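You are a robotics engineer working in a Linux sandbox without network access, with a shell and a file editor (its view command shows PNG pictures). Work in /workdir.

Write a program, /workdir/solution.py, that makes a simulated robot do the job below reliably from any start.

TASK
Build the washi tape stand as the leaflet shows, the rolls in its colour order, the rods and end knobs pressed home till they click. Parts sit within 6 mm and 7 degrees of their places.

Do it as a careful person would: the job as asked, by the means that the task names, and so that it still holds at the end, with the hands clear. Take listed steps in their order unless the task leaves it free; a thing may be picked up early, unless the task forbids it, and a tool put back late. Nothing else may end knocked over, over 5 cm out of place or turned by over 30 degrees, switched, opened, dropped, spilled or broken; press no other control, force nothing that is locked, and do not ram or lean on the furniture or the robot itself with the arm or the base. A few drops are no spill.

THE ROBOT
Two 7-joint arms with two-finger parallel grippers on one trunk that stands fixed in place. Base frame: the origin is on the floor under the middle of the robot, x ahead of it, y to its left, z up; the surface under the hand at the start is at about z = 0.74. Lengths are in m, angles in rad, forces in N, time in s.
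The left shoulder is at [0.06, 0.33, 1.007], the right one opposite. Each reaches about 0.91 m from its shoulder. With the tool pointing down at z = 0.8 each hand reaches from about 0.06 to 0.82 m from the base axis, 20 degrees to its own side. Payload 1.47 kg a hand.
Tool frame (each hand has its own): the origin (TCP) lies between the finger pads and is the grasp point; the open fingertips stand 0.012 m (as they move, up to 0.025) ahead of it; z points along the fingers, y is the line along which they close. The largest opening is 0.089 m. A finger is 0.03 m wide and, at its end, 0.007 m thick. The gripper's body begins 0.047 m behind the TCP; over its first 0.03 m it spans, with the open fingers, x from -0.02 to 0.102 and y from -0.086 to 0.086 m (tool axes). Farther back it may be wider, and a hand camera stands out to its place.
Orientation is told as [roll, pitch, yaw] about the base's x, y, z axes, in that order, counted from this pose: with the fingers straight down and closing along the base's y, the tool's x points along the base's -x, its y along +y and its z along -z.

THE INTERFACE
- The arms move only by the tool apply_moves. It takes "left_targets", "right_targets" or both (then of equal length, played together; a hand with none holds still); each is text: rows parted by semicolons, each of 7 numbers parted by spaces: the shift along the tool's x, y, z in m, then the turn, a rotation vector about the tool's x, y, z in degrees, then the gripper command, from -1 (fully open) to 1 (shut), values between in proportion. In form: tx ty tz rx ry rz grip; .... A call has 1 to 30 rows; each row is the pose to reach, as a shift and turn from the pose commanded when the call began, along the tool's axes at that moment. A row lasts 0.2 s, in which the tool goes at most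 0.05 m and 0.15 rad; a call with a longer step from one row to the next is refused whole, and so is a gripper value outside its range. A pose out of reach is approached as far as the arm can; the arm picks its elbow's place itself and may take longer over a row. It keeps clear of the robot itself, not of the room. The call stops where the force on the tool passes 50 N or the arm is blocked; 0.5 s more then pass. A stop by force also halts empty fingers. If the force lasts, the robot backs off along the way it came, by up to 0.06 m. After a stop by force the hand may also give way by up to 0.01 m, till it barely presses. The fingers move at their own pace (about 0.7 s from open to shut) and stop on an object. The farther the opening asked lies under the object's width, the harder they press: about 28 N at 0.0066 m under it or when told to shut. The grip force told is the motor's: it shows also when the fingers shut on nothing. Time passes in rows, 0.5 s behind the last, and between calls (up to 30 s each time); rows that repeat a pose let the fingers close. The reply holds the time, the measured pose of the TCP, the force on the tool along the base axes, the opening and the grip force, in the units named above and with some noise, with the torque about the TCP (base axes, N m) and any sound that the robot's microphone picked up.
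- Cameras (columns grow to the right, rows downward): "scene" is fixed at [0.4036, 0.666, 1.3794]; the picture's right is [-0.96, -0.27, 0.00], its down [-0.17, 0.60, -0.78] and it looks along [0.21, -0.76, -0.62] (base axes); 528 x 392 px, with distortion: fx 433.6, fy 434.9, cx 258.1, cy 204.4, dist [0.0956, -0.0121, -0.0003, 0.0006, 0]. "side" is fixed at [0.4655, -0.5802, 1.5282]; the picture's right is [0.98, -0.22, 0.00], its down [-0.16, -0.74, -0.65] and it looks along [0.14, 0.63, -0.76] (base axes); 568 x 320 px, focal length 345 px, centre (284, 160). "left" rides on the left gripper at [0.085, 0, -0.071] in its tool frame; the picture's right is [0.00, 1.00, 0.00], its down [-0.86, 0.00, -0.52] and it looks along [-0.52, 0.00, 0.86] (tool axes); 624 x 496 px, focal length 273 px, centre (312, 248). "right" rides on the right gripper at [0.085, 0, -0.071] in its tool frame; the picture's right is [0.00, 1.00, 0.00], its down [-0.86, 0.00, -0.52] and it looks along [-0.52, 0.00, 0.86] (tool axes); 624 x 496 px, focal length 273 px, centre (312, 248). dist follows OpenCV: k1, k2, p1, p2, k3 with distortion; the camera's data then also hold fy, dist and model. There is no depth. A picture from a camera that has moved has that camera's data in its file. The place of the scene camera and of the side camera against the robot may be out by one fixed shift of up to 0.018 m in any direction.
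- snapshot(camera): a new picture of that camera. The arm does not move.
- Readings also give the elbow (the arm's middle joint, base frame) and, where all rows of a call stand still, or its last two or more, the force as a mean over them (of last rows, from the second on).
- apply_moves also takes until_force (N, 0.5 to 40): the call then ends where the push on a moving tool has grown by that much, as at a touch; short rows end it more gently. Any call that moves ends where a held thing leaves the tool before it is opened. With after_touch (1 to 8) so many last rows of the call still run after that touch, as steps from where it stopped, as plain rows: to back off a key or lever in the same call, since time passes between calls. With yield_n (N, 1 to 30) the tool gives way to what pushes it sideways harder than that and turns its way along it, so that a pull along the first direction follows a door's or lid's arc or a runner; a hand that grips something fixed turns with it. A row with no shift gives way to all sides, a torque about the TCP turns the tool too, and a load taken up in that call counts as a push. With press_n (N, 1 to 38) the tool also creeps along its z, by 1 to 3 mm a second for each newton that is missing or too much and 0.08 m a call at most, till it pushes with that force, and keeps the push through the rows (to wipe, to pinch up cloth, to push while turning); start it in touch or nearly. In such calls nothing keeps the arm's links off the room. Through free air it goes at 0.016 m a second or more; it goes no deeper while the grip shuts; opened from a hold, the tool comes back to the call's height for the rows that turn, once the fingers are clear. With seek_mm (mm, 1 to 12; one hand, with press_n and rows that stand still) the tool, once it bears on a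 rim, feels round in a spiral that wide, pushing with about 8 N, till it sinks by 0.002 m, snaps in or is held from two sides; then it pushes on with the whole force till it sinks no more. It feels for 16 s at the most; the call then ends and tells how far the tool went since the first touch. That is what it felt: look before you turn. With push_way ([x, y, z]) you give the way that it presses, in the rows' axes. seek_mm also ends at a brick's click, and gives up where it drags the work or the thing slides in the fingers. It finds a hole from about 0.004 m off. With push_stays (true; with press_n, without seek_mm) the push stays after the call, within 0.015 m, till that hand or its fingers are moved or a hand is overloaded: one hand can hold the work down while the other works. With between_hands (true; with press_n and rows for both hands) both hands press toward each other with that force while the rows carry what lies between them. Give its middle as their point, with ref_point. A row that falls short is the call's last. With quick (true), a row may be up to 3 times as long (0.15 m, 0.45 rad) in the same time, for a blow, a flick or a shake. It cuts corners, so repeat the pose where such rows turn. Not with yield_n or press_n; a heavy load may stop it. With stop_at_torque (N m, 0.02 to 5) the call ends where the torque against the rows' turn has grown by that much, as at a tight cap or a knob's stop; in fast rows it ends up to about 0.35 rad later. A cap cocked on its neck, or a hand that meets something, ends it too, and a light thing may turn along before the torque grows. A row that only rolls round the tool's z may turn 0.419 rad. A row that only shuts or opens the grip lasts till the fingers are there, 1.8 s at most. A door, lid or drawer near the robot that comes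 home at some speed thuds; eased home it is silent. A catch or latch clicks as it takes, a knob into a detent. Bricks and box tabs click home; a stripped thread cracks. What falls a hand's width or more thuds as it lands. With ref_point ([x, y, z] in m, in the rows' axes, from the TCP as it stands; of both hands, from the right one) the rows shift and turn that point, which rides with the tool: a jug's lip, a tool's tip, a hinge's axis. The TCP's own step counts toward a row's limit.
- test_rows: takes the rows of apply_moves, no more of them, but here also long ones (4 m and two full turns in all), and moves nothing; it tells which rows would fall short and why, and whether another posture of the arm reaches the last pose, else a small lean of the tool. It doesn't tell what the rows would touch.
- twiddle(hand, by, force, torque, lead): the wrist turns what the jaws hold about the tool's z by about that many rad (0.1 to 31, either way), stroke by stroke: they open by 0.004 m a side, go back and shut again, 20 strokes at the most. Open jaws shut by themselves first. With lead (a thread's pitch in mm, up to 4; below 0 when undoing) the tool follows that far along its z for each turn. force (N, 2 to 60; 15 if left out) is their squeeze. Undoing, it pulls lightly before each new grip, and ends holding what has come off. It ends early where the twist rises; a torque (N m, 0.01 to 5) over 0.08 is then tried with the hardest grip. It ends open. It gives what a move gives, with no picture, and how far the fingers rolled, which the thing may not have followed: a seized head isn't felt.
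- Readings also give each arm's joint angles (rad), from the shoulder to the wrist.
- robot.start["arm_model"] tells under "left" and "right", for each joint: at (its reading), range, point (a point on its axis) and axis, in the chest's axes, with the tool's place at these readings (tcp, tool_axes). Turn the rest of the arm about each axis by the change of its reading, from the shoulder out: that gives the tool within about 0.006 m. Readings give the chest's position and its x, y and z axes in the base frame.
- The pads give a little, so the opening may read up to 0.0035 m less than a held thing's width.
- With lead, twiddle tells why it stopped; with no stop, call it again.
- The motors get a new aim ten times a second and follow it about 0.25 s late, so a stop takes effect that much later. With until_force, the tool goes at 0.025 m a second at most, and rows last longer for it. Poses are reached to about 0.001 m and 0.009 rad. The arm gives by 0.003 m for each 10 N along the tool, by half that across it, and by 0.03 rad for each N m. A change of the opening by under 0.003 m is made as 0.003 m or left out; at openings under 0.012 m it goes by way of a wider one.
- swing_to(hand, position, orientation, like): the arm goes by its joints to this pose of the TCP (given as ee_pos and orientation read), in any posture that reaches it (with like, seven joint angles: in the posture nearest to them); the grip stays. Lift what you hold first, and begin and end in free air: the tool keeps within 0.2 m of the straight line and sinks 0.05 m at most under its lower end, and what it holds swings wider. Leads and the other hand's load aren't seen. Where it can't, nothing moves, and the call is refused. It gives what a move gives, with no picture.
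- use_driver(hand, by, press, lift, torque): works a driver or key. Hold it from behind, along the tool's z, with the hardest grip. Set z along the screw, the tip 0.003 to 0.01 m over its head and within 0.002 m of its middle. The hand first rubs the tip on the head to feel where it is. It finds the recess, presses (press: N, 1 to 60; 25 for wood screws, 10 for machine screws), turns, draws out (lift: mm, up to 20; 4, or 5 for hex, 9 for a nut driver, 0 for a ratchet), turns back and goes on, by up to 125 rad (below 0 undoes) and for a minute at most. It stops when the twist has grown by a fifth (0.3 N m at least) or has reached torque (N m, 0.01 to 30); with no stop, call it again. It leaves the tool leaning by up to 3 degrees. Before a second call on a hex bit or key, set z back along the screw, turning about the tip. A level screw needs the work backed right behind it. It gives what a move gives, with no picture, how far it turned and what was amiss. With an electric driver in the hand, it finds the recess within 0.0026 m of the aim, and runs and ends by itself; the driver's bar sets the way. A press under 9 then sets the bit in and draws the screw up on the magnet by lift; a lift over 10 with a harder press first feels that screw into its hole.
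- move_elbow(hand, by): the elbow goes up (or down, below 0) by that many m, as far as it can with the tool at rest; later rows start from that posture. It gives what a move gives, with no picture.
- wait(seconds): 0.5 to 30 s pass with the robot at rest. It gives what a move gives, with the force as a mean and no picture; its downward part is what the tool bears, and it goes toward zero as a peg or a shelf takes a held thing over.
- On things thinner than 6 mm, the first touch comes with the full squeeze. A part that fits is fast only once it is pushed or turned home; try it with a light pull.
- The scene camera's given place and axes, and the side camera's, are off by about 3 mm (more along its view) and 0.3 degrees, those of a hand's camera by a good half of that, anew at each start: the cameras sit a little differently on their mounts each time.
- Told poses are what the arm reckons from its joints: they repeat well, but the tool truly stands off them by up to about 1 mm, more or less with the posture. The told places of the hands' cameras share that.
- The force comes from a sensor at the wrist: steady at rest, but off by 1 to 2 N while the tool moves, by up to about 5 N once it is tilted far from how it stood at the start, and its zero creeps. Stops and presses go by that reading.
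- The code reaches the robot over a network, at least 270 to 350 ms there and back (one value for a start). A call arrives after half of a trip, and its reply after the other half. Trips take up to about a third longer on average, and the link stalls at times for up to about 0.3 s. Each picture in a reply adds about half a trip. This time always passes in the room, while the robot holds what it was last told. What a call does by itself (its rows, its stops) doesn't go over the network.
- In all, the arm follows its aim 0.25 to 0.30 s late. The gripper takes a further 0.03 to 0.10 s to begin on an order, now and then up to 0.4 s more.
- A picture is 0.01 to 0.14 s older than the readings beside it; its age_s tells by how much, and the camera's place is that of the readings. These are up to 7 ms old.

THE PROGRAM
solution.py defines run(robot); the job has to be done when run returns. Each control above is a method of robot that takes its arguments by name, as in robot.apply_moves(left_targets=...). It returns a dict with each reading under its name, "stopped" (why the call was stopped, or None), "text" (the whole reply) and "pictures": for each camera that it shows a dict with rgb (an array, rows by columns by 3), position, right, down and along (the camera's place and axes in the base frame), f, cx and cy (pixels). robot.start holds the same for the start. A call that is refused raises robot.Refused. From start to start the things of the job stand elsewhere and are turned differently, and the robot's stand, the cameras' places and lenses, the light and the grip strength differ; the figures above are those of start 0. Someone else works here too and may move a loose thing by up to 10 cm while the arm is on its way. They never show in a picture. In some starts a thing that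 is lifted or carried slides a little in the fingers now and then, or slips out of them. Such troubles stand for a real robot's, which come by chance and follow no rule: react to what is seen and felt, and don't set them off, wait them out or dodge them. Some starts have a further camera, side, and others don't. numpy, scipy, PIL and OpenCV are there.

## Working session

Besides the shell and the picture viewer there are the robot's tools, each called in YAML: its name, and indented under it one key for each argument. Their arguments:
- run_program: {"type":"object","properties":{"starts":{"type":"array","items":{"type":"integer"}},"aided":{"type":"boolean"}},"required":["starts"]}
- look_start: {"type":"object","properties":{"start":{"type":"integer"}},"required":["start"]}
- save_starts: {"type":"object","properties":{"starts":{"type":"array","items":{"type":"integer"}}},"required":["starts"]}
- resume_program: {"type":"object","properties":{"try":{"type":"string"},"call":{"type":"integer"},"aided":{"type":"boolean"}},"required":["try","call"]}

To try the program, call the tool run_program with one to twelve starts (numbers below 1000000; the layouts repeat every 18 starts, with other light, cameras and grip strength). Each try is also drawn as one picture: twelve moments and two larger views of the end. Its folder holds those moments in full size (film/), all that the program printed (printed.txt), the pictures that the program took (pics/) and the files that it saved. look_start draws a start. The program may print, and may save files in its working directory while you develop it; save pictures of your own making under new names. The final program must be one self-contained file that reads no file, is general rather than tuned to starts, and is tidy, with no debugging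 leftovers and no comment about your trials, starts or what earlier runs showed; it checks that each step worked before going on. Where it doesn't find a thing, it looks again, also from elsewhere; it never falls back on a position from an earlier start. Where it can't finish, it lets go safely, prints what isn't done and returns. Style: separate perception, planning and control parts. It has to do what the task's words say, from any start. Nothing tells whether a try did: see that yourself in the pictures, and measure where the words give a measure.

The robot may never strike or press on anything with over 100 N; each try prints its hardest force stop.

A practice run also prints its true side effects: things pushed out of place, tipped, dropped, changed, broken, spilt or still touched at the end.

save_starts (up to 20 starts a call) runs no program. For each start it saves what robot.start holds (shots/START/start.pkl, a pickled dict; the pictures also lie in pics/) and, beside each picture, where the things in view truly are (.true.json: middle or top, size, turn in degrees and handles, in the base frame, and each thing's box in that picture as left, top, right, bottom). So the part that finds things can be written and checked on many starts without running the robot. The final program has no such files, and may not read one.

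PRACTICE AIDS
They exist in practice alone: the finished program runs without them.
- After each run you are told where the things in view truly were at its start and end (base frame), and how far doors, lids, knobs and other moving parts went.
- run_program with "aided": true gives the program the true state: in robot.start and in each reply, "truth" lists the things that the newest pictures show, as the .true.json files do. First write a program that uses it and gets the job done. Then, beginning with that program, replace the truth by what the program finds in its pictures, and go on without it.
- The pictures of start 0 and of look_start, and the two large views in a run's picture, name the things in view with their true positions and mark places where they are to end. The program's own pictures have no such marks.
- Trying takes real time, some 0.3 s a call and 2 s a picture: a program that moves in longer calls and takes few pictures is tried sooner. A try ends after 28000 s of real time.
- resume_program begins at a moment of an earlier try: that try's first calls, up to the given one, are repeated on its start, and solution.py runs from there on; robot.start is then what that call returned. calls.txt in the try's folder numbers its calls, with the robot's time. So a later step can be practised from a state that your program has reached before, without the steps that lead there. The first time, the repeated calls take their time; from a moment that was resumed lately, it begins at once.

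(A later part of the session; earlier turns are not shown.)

```bash
cd /workdir; ls -R runs/003_start10; cat runs/003_start10/calls.txt | cut -c1-200; head -50 runs/003_start10/printed.txt
```

```text
runs/003_start10:
calls.txt
film
film.png
pics
printed.txt
solution.py

runs/003_start10/film:
00_0s.png
01_0s.png
02_7s.png
03_7s.png
04_7s.png
05_14s.png
06_14s.png
07_19s.png
08_19s.png
09_19s.png
10_20s.png
11_20s.png

runs/003_start10/pics:
000_left.json
000_left.png
000_right.json
000_right.png
000_scene.json
000_scene.png
000_side.json
000_side.png
004_right.json
004_right.png
006_right.json
006_right.png
008_right.json
008_right.png
011_right.json
011_right.png
013_right.json
013_right.png
015_right.json
015_right.png
1 3.4 s apply_moves
2 6.9 s apply_moves
3 7.2 s snapshot
4 9.1 s apply_moves
5 9.4 s snapshot
6 11.3 s apply_moves
7 11.7 s snapshot
8 14.0 s apply_moves
9 14.3 s snapshot
10 16.2 s apply_moves
11 16.6 s snapshot
12 18.9 s apply_moves
13 19.2 s snapshot
<class 'list'> ['Refused', '__class__', '__delattr__', '__dict__', '__dir__', '__doc__', '__eq__', '__firstlineno__', '__format__', '__ge__', '__getattr__', '__getattribute__', '__getstate__', '__gt__', '__hash__', '__init__', '__init_subclass__', '__le__', '__lt__', '__module__', '__ne__', '__new__', '__reduce__', '__reduce_ex__', '__repr__', '__setattr__', '__sizeof__', '__static_attributes__', '__str__', '__subclasshook__', '__weakref__', '_answer', '_n', 'start']
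time: 3.4
left_ee_pos: [0.35, 0.4201, 1.0494]
left_orientation: [0.0, 0.0, 0.0]
left_ft_force: [0.2, -0.2, -0.2]
left_torque: [0.02, 0.02, 0.0]
left_opening: 0.0888
left_gripper_force: 0.1
left_joint angles: [0.564, -0.78, -0.597, 2.321, -0.407, 1.511, -3.002]
left_elbow: [-0.072, 0.4488, 1.246]
right_ee_pos: [0.5665, -0.2922, 1.0032]
right_orientation: [-0.002, -0.002, 0.0]
right_ft_force: [-0.1, -0.1, 0.0]
right_torque: [0.01, -0.02, 0.0]
right_opening: 0.0888
right_gripper_force: 0.1
right_joint angles: [1.993, -0.749, -1.497, 1.761, -0.754, 1.48, -2.538]
right_elbow: [0.188, -0.4879, 1.2241]
left joints allow a turn about the tool's z of: [1.047, -6.283]
chest position: [0.0001, -0.0001, 1.0069]
chest axes: [[1.0, 0.0, 0.0], [0.0, 1.0, 0.0], [0.0, 0.0, 1.0]]
[]
time: 6.9
left_ee_pos: [0.3502, 0.4198, 1.0496]
left_orientation: [0.0, 0.0, 0.0]
left_ft_force: [-0.1, 0.2, 0.1]
left_torque: [-0.02, -0.01, 0.0]
left_opening: 0.0888
left_gripper_force: 0.0
left_joint angles: [0.564, -0.778, -0.595, 2.321, -0.405, 1.51, -3.002]
left_elbow: [-0.0721, 0.4481, 1.2461]
right_ee_pos: [0.3998, 0.0006, 0.9803]
right_orientation: [-0.002, -0.299, -0.004]
right_ft_force: [0.0, 0.3, 0.0]
right_torque: [-0.03, 0.0, -0.01]
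right_opening: 0.0888
right_gripper_force: 0.0
right_joint angles: [2.173, -0.38, -1.189, 2.173, -0.709, 1.054, -1.813]
right_elbow: [0.1521, -0.377, 1.2859]
right joints allow a turn about the tool's z of: [5.061, -1.396]
chest position: [0.0001, -0.0001, 1.0069]
chest axes: [[1.0, 0.0, 0.0], [0.0, 1.0, 0.0], [0.0, 0.0, 1.0]]
[]
dict_keys(['stopped', 'text', 'taken', 'truth', 'pictures'])
time: 9.1
left_ee_pos: [0.3503, 0.4197, 1.0496]
left_orientation: [0.0, 0.0, 0.0]
left_ft_force: [-0.1, 0.0, 0.1]
left_torque: [-0.01, -0.02, 0.0]
left_opening: 0.0888
```

View /workdir/runs/003_start10/film.png

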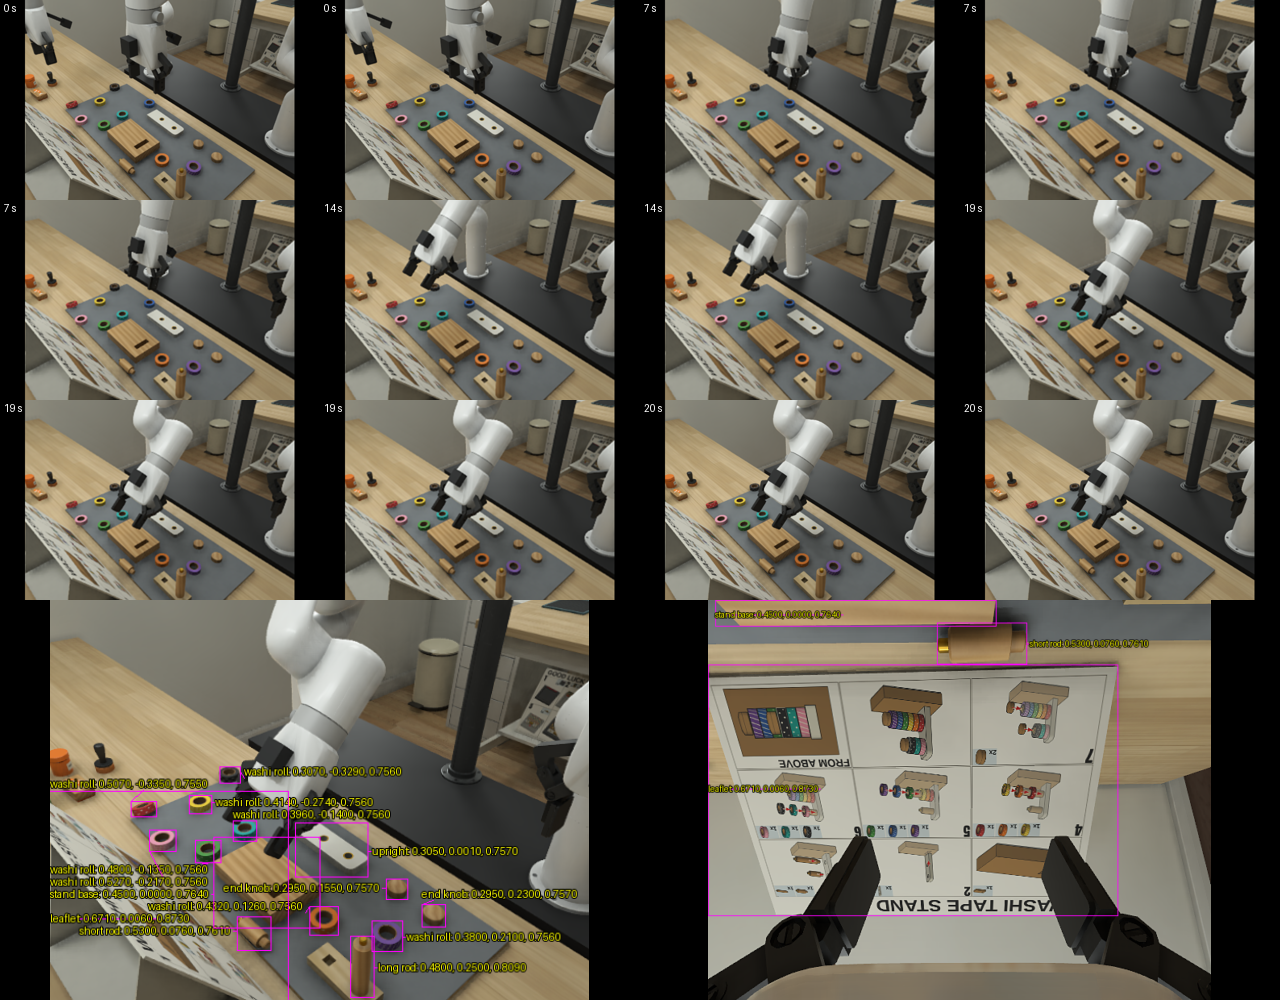

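```bash
cd /workdir; python3 -c "
import cv2,numpy as np
d='runs/003_start10/pics/'
for n in ['013','015','006']:
    im=cv2.imread(d+n+'_right.png')[::-1,::-1]
    im=cv2.resize(im[90:],None,fx=3,fy=3,interpolation=cv2.INTER_CUBIC)
    cv2.imwrite(f'v/l{n}.png',im)
"
```

```text
(no output)
```

View /workdir/v/l015.png

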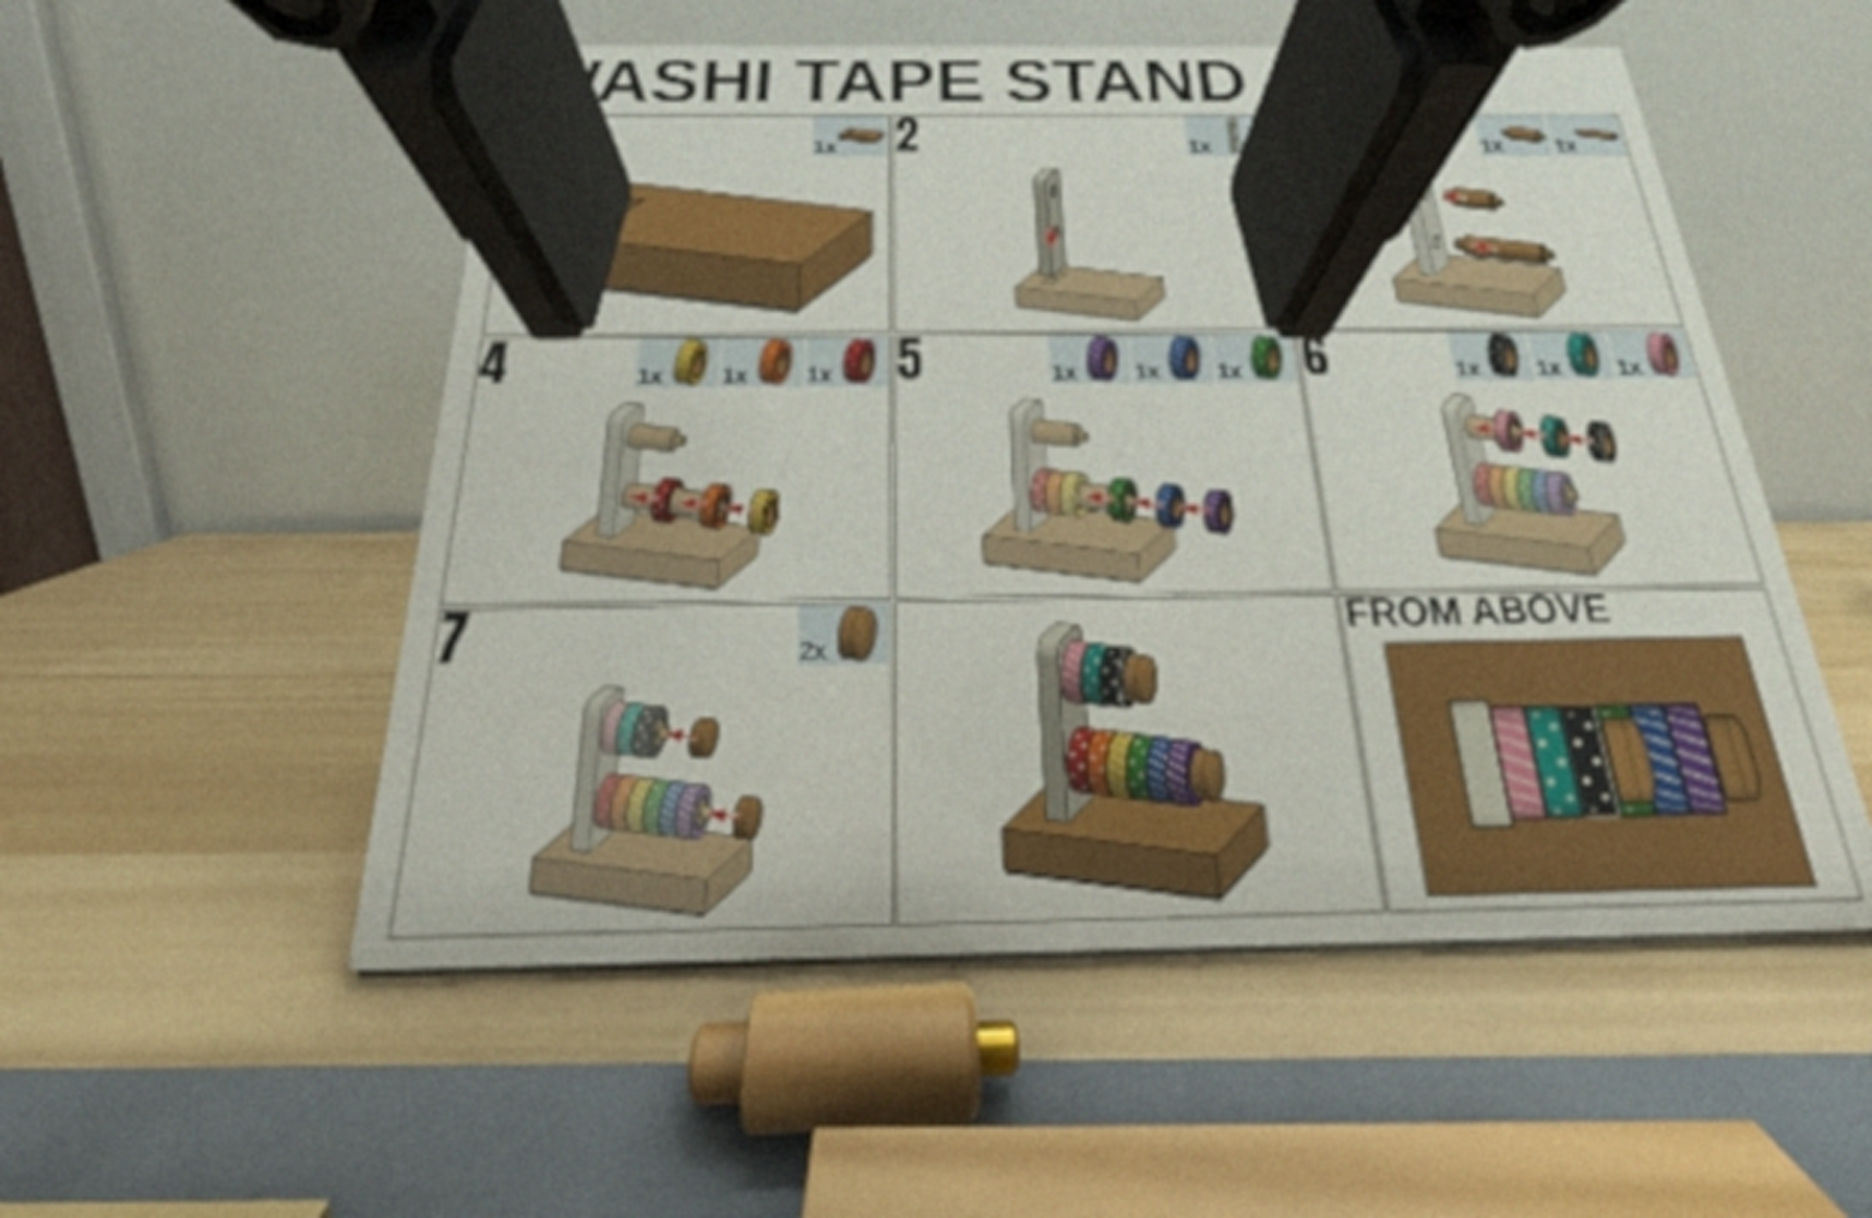

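View /workdir/v/l013.png

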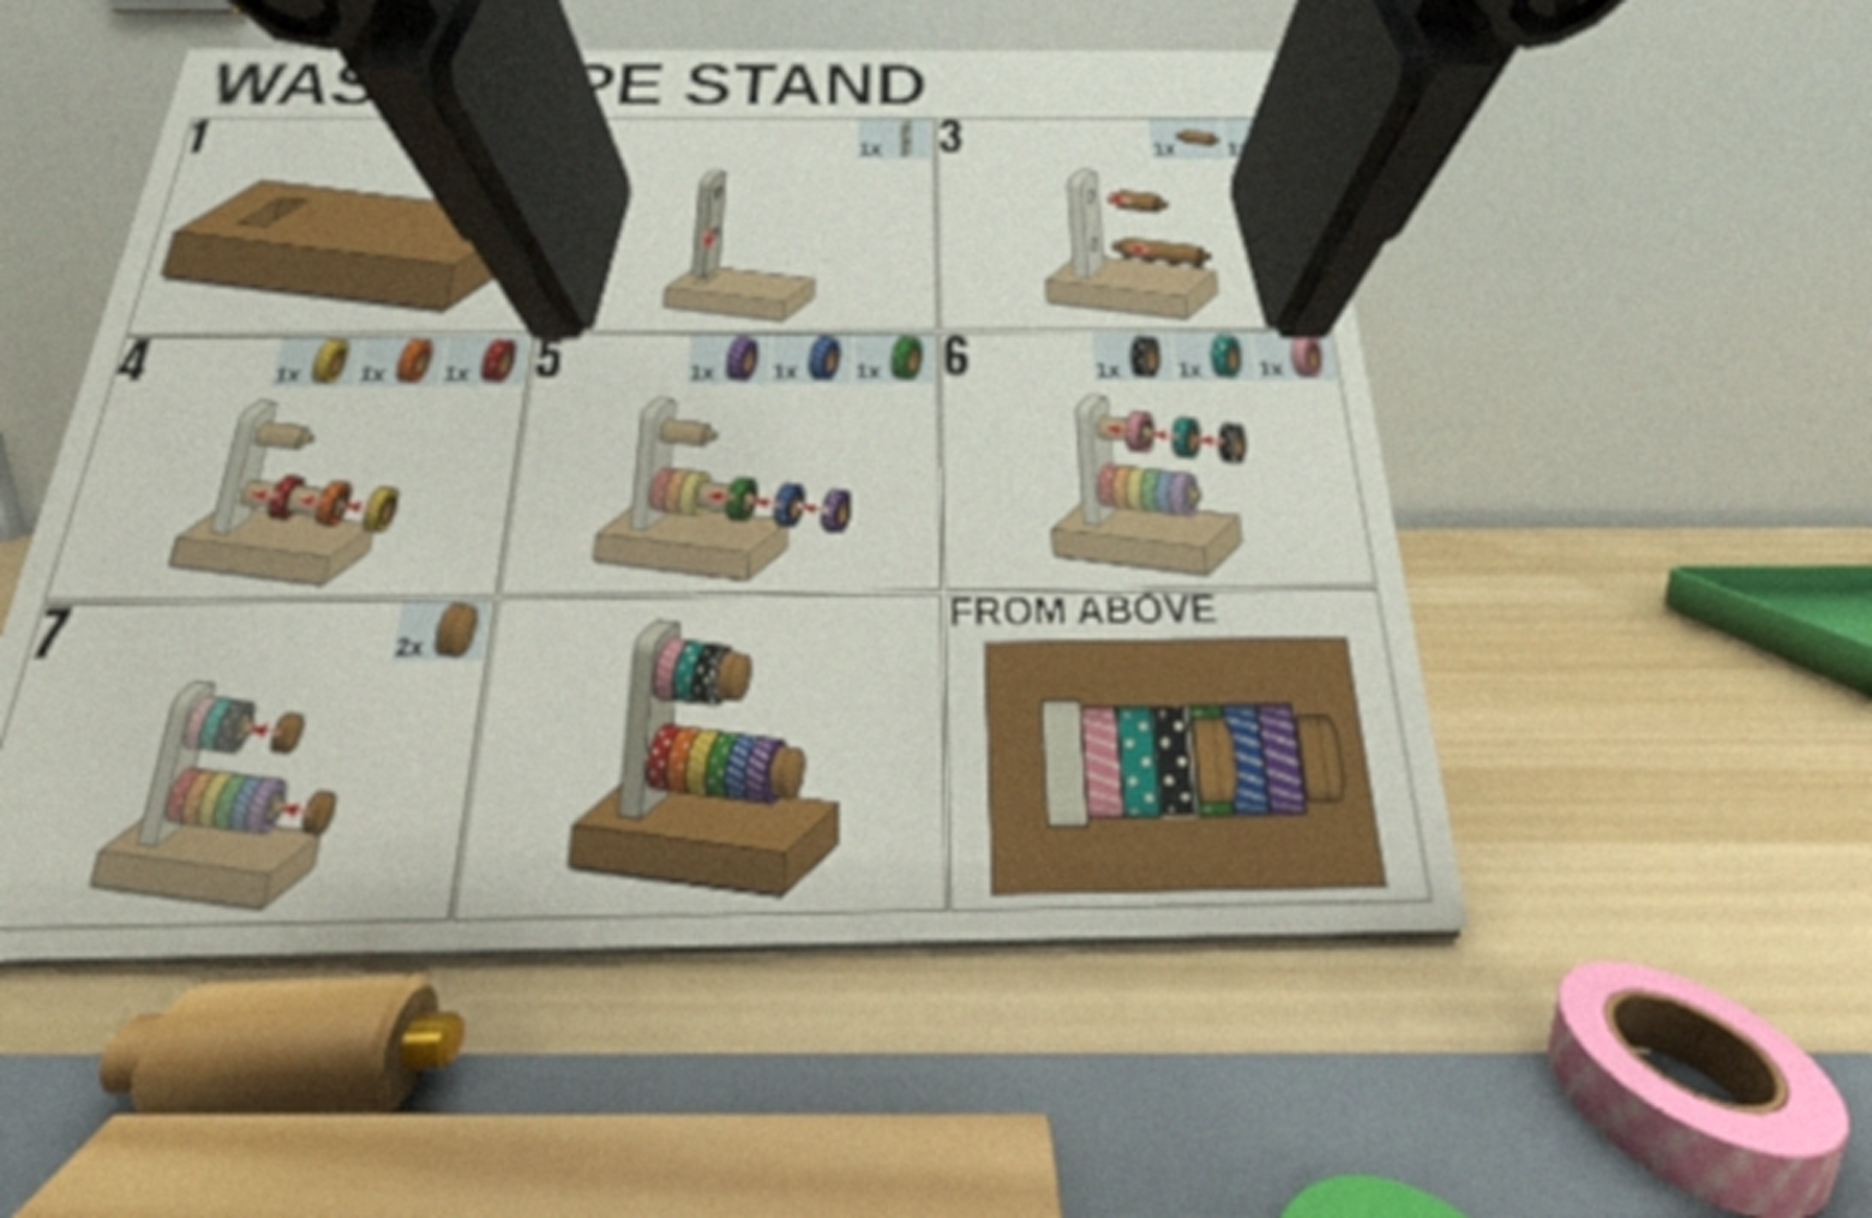

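```bash
cd /workdir; cat > ex_head.py <<'E'
import numpy as np, cv2, pickle
from scipy.spatial.transform import Rotation as Rot
R0=np.diag([-1.,1,-1])
def ori2R(o): return Rot.from_euler('xyz',o).as_matrix()@R0
def R2ori(R): return Rot.from_matrix(R@R0).as_euler('xyz')
CAMP=np.array([0.085,0,-0.071])
class A:
    def __init__(s,robot):
        s.r=robot; s.last=robot.start; s.g={'left':-1,'right':-1}
    def pose(s,h): return np.array(s.last[h+'_ee_pos']),ori2R(s.last[h+'_orientation'])
    def show(s,h):
        L=s.last
        extra=[l for l in L['text'].split('\n') if not l.startswith(('left_','right_','chest','time','left joints','right joints'))]
        print(L['time'],h,L[h+'_ee_pos'],L[h+'_orientation'],'F',L[h+'_ft_force'],'T',L[h+'_torque'],'o',L[h+'_opening'],L[h+'_gripper_force'],'q',L[h+'_joint angles'],L['stopped'],extra)
    def move(s,h,p,R,g=None,step=0.03,hold=1,**kw):
        if g is not None: s.g[h]=g
        g=s.g[h]
        p0,Rc=s.pose(h)
        d=Rc.T@(np.array(p)-p0); rv=Rot.from_matrix(Rc.T@R).as_rotvec()
        n=int(min(30-hold,max(1,np.ceil(np.linalg.norm(d)/step),np.ceil(np.linalg.norm(rv)/0.12))))
        rows=[' '.join('%.5f'%v for v in [*(d*k/n),*np.degrees(rv*k/n),g]) for k in range(1,n+1)]
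        rows+=[rows[-1]]*hold
        s.last=s.r.apply_moves(**{h+'_targets':'; '.join(rows)},**kw)
        s.show(h)
        return s.last
    def grip(s,h,g):
        s.g[h]=g
        s.last=s.r.apply_moves(**{h+'_targets':'0 0 0 0 0 0 %.4f'%g})
        s.show(h)
    def snap(s,c):
        r=s.r.snapshot(camera=c); return r
    def look(s,h,target,R,dist,dirtool=(-0.2,0,0.98)):
        d=np.array(dirtool); d/=np.linalg.norm(d)
        s.move(h,np.array(target)-R@(CAMP+d*dist),R)
        return s.snap(h)
E
cat ex_head.py > solution.py; cat >> solution.py <<'E'
def run(robot):
    a=A(robot)
    T={t['name']:np.array(t['centre']) for t in robot.start['truth']}
    b=T['stand base']
    a.move('right',[0.4,-0.38,1.0],ori2R([0,0,0]))
    a.look('left',T['upright'],ori2R([0,0.2,0]),0.15)
    a.look('left',T['upright']+[0,0.04,0],ori2R([0,-0.2,0]),0.14)
    a.look('left',b+[0,0.047,0.016],ori2R([0,0.2,0]),0.14)
    a.look('left',b+[0,0.047,0.016],ori2R([0,-0.25,-0.7]),0.14)
    a.look('left',T['end knob'],ori2R([0,0.0,0]),0.13)
    a.look('left',T['end knob']+[0,0.07,0],ori2R([0,-0.7,0]),0.15)
    a.move('left',[0.35,0.25,0.95],ori2R([0,-0.7,0]))
    a.look('left',T['long rod'],ori2R([0,-0.7,0]),0.2)
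    a.look('left',T['long rod']+[0,-0.06,-0.04],ori2R([0,0,0]),0.22)
    a.look('left',T['long rod']+[0,0,0.04],ori2R([0,0,0]),0.14)
    a.look('left',T['short rod'],ori2R([0,0.2,0]),0.14)
    a.look('left',[0.432, 0.126, 0.756],ori2R([0,0.2,0]),0.14)
    a.look('left',b+[0,0.0,0.0],ori2R([0,0.2,0]),0.24)
E
```

```text
(no output)
```

run_program:
  starts: [10]
  aided: true

```text
start 10: the program ran to its end; ended at 40 s after 26 calls; force stops 0; side effects: none; picture: runs/004_start10/film.png
truly, at the start (base frame, m): upright middle [0.305, 0.001, 0.757], turned -90.0 degrees; washi roll middle [0.507, -0.335, 0.755], turned -162.0 degrees; washi roll middle [0.432, 0.126, 0.756], turned 145.0 degrees; washi roll middle [0.414, -0.274, 0.756], turned 1.0 degrees; washi roll middle [0.48, -0.135, 0.756], turned 90.0 degrees; washi roll middle [0.27, -0.13, 0.756], turned -98.0 degrees; washi roll middle [0.38, 0.21, 0.756], turned 10.0 degrees; washi roll middle [0.527, -0.217, 0.756], turned -166.0 degrees; washi roll middle [0.396, -0.14, 0.756], turned -30.0 degrees; washi roll middle [0.307, -0.329, 0.756], turned 141.0 degrees; long rod middle [0.48, 0.25, 0.809], turned 90.0 degrees; end knob middle [0.295, 0.23, 0.757], turned 90.0 degrees; short rod middle [0.53, 0.076, 0.761], turned 75.0 degrees; end knob middle [0.295, 0.155, 0.757], turned 90.0 degrees; stand base middle [0.45, 0.0, 0.764], turned -90.0 degrees; project board middle [0.39, 0.0, 0.752], turned -90.0 degrees
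truly, at the end (base frame, m): upright middle [0.305, 0.001, 0.757], turned -90.0 degrees; washi roll middle [0.507, -0.335, 0.755], turned -162.0 degrees; washi roll middle [0.432, 0.126, 0.756], turned 145.0 degrees; washi roll middle [0.414, -0.274, 0.756], turned 1.0 degrees; washi roll middle [0.48, -0.135, 0.756], turned 90.0 degrees; washi roll middle [0.27, -0.13, 0.756], turned -98.0 degrees; washi roll middle [0.38, 0.21, 0.756], turned 10.0 degrees; washi roll middle [0.527, -0.217, 0.756], turned -166.0 degrees; washi roll middle [0.396, -0.14, 0.756], turned -30.0 degrees; washi roll middle [0.307, -0.329, 0.756], turned 141.0 degrees; long rod middle [0.48, 0.25, 0.809], turned 90.0 degrees; end knob middle [0.295, 0.23, 0.757], turned 90.0 degrees; short rod middle [0.53, 0.076, 0.761], turned 75.0 degrees; end knob middle [0.295, 0.155, 0.757], turned 90.0 degrees; stand base middle [0.45, 0.0, 0.764], turned -90.0 degrees; leaflet middle [0.684, 0.001, 0.873], turned -91.0 degrees
 T [0.0, 0.03, 0.0] o 0.0888 0.1 q [1.223, -1.023, -0.948, 2.313, -0.77, 1.585, -2.559] None []
5.3 left [0.3743, 0.0004, 0.8202] [0.002, 0.199, 0.004] F [0.1, 0.3, 0.0] T [-0.04, 0.02, 0.0] o 0.0888 0.1 q [0.592, 0.272, 0.168, 2.138, 0.119, 0.885, -2.463] None []
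7.7 left [0.3477, 0.042, 0.8333] [-0.005, -0.199, -0.004] F [0.0, -0.1, 0.1] T [0.01, 0.02, 0.0] o 0.0888 0.0 q [0.66, -0.049, 0.164, 2.574, -0.286, 0.494, -2.075] None []
10.6 left [0.519, 0.0472, 0.8332] [0.003, 0.204, 0.002] F [0.0, 0.1, -0.1] T [-0.02, 0.0, 0.0] o 0.0888 0.0 q [0.475, 0.513, 0.047, 1.716, 0.084, 1.094, -2.667] None []
13.6 left [0.4798, 0.0216, 0.8588] [0.0, -0.258, -0.701] F [-0.3, 0.3, 0.0] T [-0.04, -0.04, 0.0] o 0.0888 0.1 q [0.031, 0.209, 0.595, 2.251, -0.208, 0.466, -3.067] None []
16.6 left [0.3542, 0.1549, 0.8138] [0.005, 0.002, 0.002] F [0.0, 0.3, 0.0] T [-0.03, 0.0, 0.0] o 0.0888 0.0 q [0.005, -0.15, 0.552, 2.688, 0.136, 0.59, -2.702] None []
20.9 left [0.3041, 0.2081, 0.8418] [0.004, -0.529, -0.003] F [-0.2, 0.2, -0.3] T [-0.03, -0.03, 0.0] o 0.0888 0.2 q [1.049, -0.925, -0.684, 3.157, -1.382, 0.764, -1.611] None ['left hand out of reach, approached as far as the arm can: row 5 (row 5: joint 4 at its end (1 is at the shoulder); short by 0.009 m and 0.052 rad)']
23.8 left [0.3502, 0.2506, 0.9497] [0.0, -0.698, 0.0] F [0.1, 0.2, 0.0] T [-0.02, 0.03, -0.01] o 0.0888 0.1 q [0.997, -1.377, -0.609, 3.081, -1.246, 1.077, -1.969] None []
25.5 left [0.4344, 0.2494, 0.9336] [0.0, -0.698, -0.002] F [-0.1, 0.3, 0.1] T [-0.04, 0.01, -0.02] o 0.0888 0.1 q [1.173, -0.977, -0.942, 2.845, -1.562, 0.848, -1.813] None []
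28.3 left [0.5211, 0.1898, 0.9128] [0.0, -0.002, 0.003] F [-0.1, 0.5, -0.1] T [-0.07, -0.02, 0.0] o 0.0888 0.0 q [2.119, -0.705, -1.597, 2.035, -0.768, 1.206, -2.293] None []
30.7 left [0.5371, 0.2502, 0.9151] [-0.002, -0.004, 0.003] F [0.0, 0.2, 0.1] T [-0.03, -0.02, 0.0] o 0.0888 0.0 q [1.993, -0.735, -1.583, 2.023, -0.791, 1.229, -2.407] None []
33.9 left [0.5982, 0.0749, 0.8153] [-0.003, 0.201, -0.002] F [-1.4, 0.3, 2.3] T [-0.09, -0.28, -0.01] o 0.0888 0.0 q [2.868, -1.098, -2.014, 1.358, -0.831, 1.417, -2.288] None []
36.4 left [0.5004, 0.1272, 0.8098] [0.0, 0.202, -0.002] F [-0.1, 0.4, 0.1] T [-0.06, -0.01, 0.01] o 0.0888 0.0 q [2.498, -0.92, -1.883, 1.918, -0.815, 1.232, -2.182] None []
39.2 left [0.5188, -0.0005, 0.9166] [0.0, 0.204, -0.002] F [-0.2, 0.2, 0.0] T [-0.03, -0.02, 0.01] o 0.0888 0.0 q [2.915, -0.918, -1.878, 1.442, -0.696, 1.513, -2.11] None []
```

```bash
cd /workdir; cat > mont.py <<'E'
import sys,glob,cv2,numpy as np
def mont(files,out,cols=3,crop=None,scale=1.0,flip=False):
    ims=[]
    for f in files:
        im=cv2.imread(f)
        if crop: im=im[crop[1]:crop[3],crop[0]:crop[2]]
        if flip: im=im[::-1,::-1]
        im=cv2.resize(im,None,fx=scale,fy=scale,interpolation=cv2.INTER_CUBIC).copy()
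        cv2.putText(im,f.split('/')[-1][:-4],(3,14),0,0.5,(0,0,255),1)
        ims.append(im)
    h=max(i.shape[0] for i in ims); w=max(i.shape[1] for i in ims)
    rows=(len(ims)+cols-1)//cols
    M=np.zeros((rows*h,cols*w,3),np.uint8)
    for k,im in enumerate(ims): M[k//cols*h:k//cols*h+im.shape[0],k%cols*w:k%cols*w+im.shape[1]]=im
    cv2.imwrite(out,M)
E
python3 -c "
from mont import *
fs=sorted(f for f in glob.glob('runs/004_start10/pics/*_left.png') if '000_' not in f)
print(fs)
mont(fs[:6],'v/a.png',3,(100,0,524,330),1.5)
mont(fs[6:],'v/b.png',3,(100,0,524,330),1.5)
"
```

```text
['runs/004_start10/pics/004_left.png', 'runs/004_start10/pics/006_left.png', 'runs/004_start10/pics/009_left.png', 'runs/004_start10/pics/011_left.png', 'runs/004_start10/pics/014_left.png', 'runs/004_start10/pics/016_left.png', 'runs/004_start10/pics/020_left.png', 'runs/004_start10/pics/022_left.png', 'runs/004_start10/pics/025_left.png', 'runs/004_start10/pics/028_left.png', 'runs/004_start10/pics/030_left.png', 'runs/004_start10/pics/033_left.png']
```

View /workdir/v/a.png

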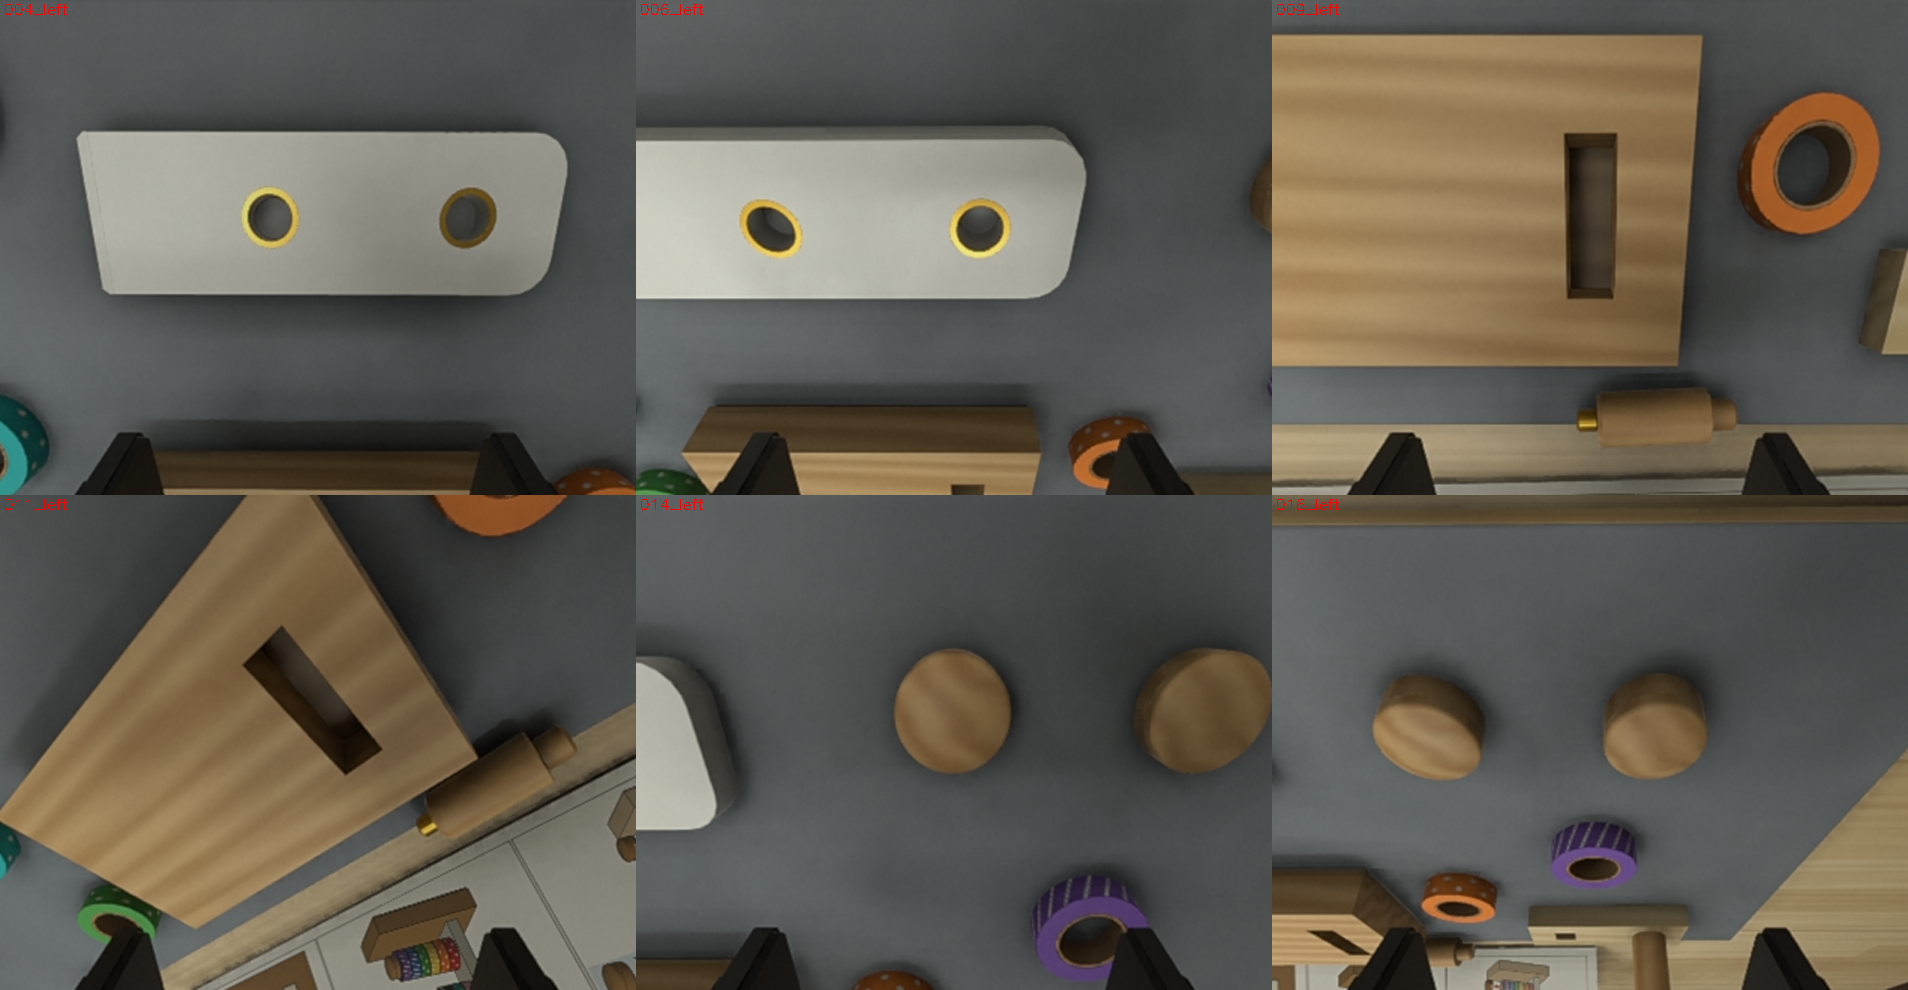

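View /workdir/v/b.png

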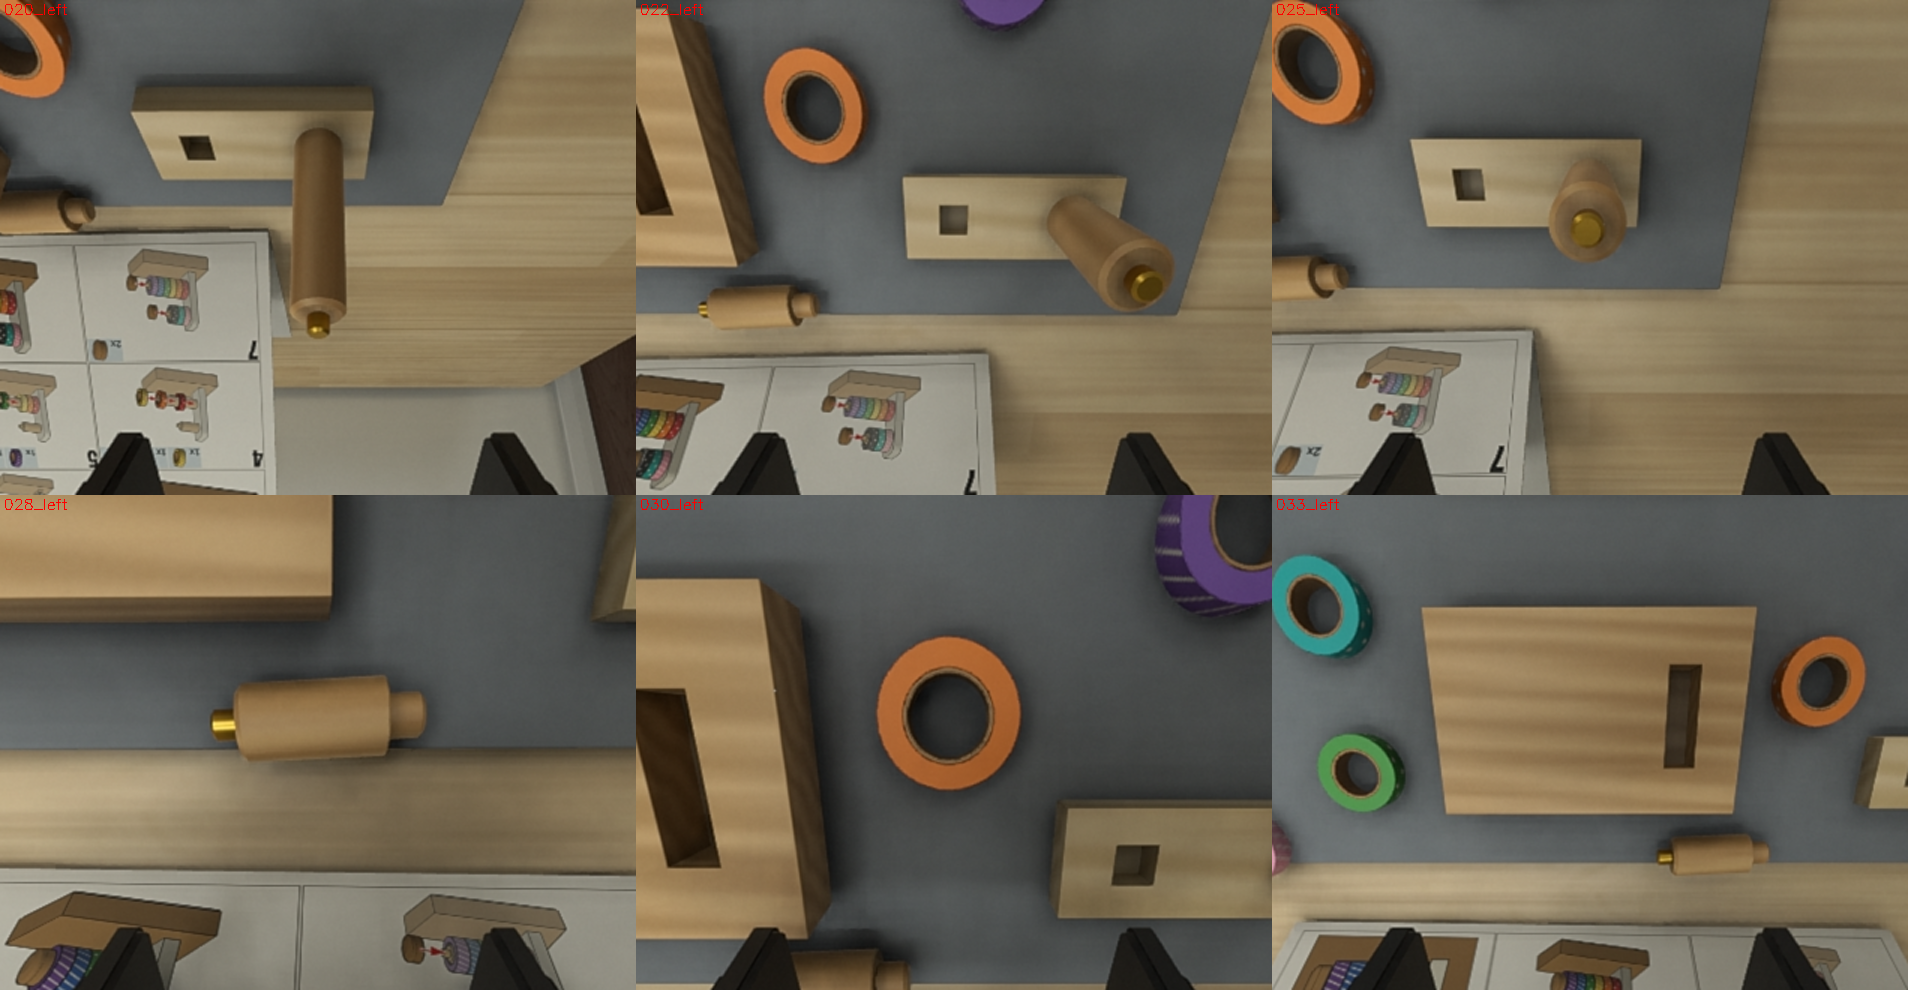

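```bash
cd /workdir; cat > dev.py <<'E'
import json,cv2,numpy as np
def load(f):
    d=json.load(open(f[:-4]+'.json')); 
    for k in ('position','right','down','along','dist'):
        if k in d: d[k]=np.array(d[k],float)
    d['rgb']=cv2.imread(f)[:,:,::-1].copy(); return d
def proj(c,P):
    Q=np.asarray(P,float)-c['position']; z=Q@c['along']
    return np.stack([c['cx']+c['f']*(Q@c['right'])/z,c['cy']+c.get('fy',c['f'])*(Q@c['down'])/z],-1)
def rect(c,o,u,v,hw,hh,res=0.0002,grid=0.005):
    a=np.arange(-hw,hw,res); b=np.arange(-hh,hh,res)
    P=np.array(o)+a[None,:,None]*np.array(u)+b[:,None,None]*np.array(v)
    uv=proj(c,P).astype(np.float32)-0.5
    im=cv2.remap(c['rgb'],uv[...,0],uv[...,1],cv2.INTER_CUBIC)[:,:,::-1].copy()
    if grid:
        for k in range(-40,41):
            x=int(round((k*grid+hw)/res)); y=int(round((k*grid+hh)/res))
            L=12 if k%2==0 else 6
            cv2.line(im,(x,0),(x,L),(0,0,255),1); cv2.line(im,(0,y),(L,y),(0,0,255),1)
            if k%2==0:
                cv2.putText(im,str(int(round(k*grid*1000))),(x-8,24),0,0.35,(0,255,255),1); cv2.putText(im,str(int(round(k*grid*1000))),(14,y+4),0,0.35,(0,255,255),1)
            for j in range(-40,41,2):
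                if k%2==0: cv2.circle(im,(x,int(round((j*grid+hh)/res))),1,(0,0,255),-1)
    return im
E
python3 -c "
from dev import *
d='runs/004_start10/pics/'
A=rect(load(d+'004_left.png'),[0.305,0.001,0.765],[0,1,0],[1,0,0],0.09,0.035,0.0001)
B=rect(load(d+'009_left.png'),[0.45,0.047,0.78],[0,1,0],[1,0,0],0.04,0.035,0.0001)
C=rect(load(d+'028_left.png'),[0.53,0.076,0.761],[0,1,0],[1,0,0],0.05,0.035,0.0001)
D=rect(load(d+'030_left.png'),[0.432,0.126,0.764],[0,1,0],[1,0,0],0.03,0.03,0.0001)
E=rect(load(d+'014_left.png'),[0.295,0.23,0.762],[0,1,0],[1,0,0],0.03,0.03,0.0001)
F=rect(load(d+'020_left.png'),[0.48,0.25,0.809],[0,0,1],[0,1,0],0.07,0.03,0.0001)
print(A.shape,B.shape,C.shape)
cv2.imwrite('v/a.png',np.vstack([A,np.hstack([B,C])[:,:A.shape[1]]]))
cv2.imwrite('v/b.png',np.vstack([np.hstack([D,E,np.zeros((600,F.shape[1]-D.shape[1]*2,3),np.uint8)]),F]))
"
```

```text
(700, 1800, 3) (700, 800, 3) (700, 1000, 3)
```

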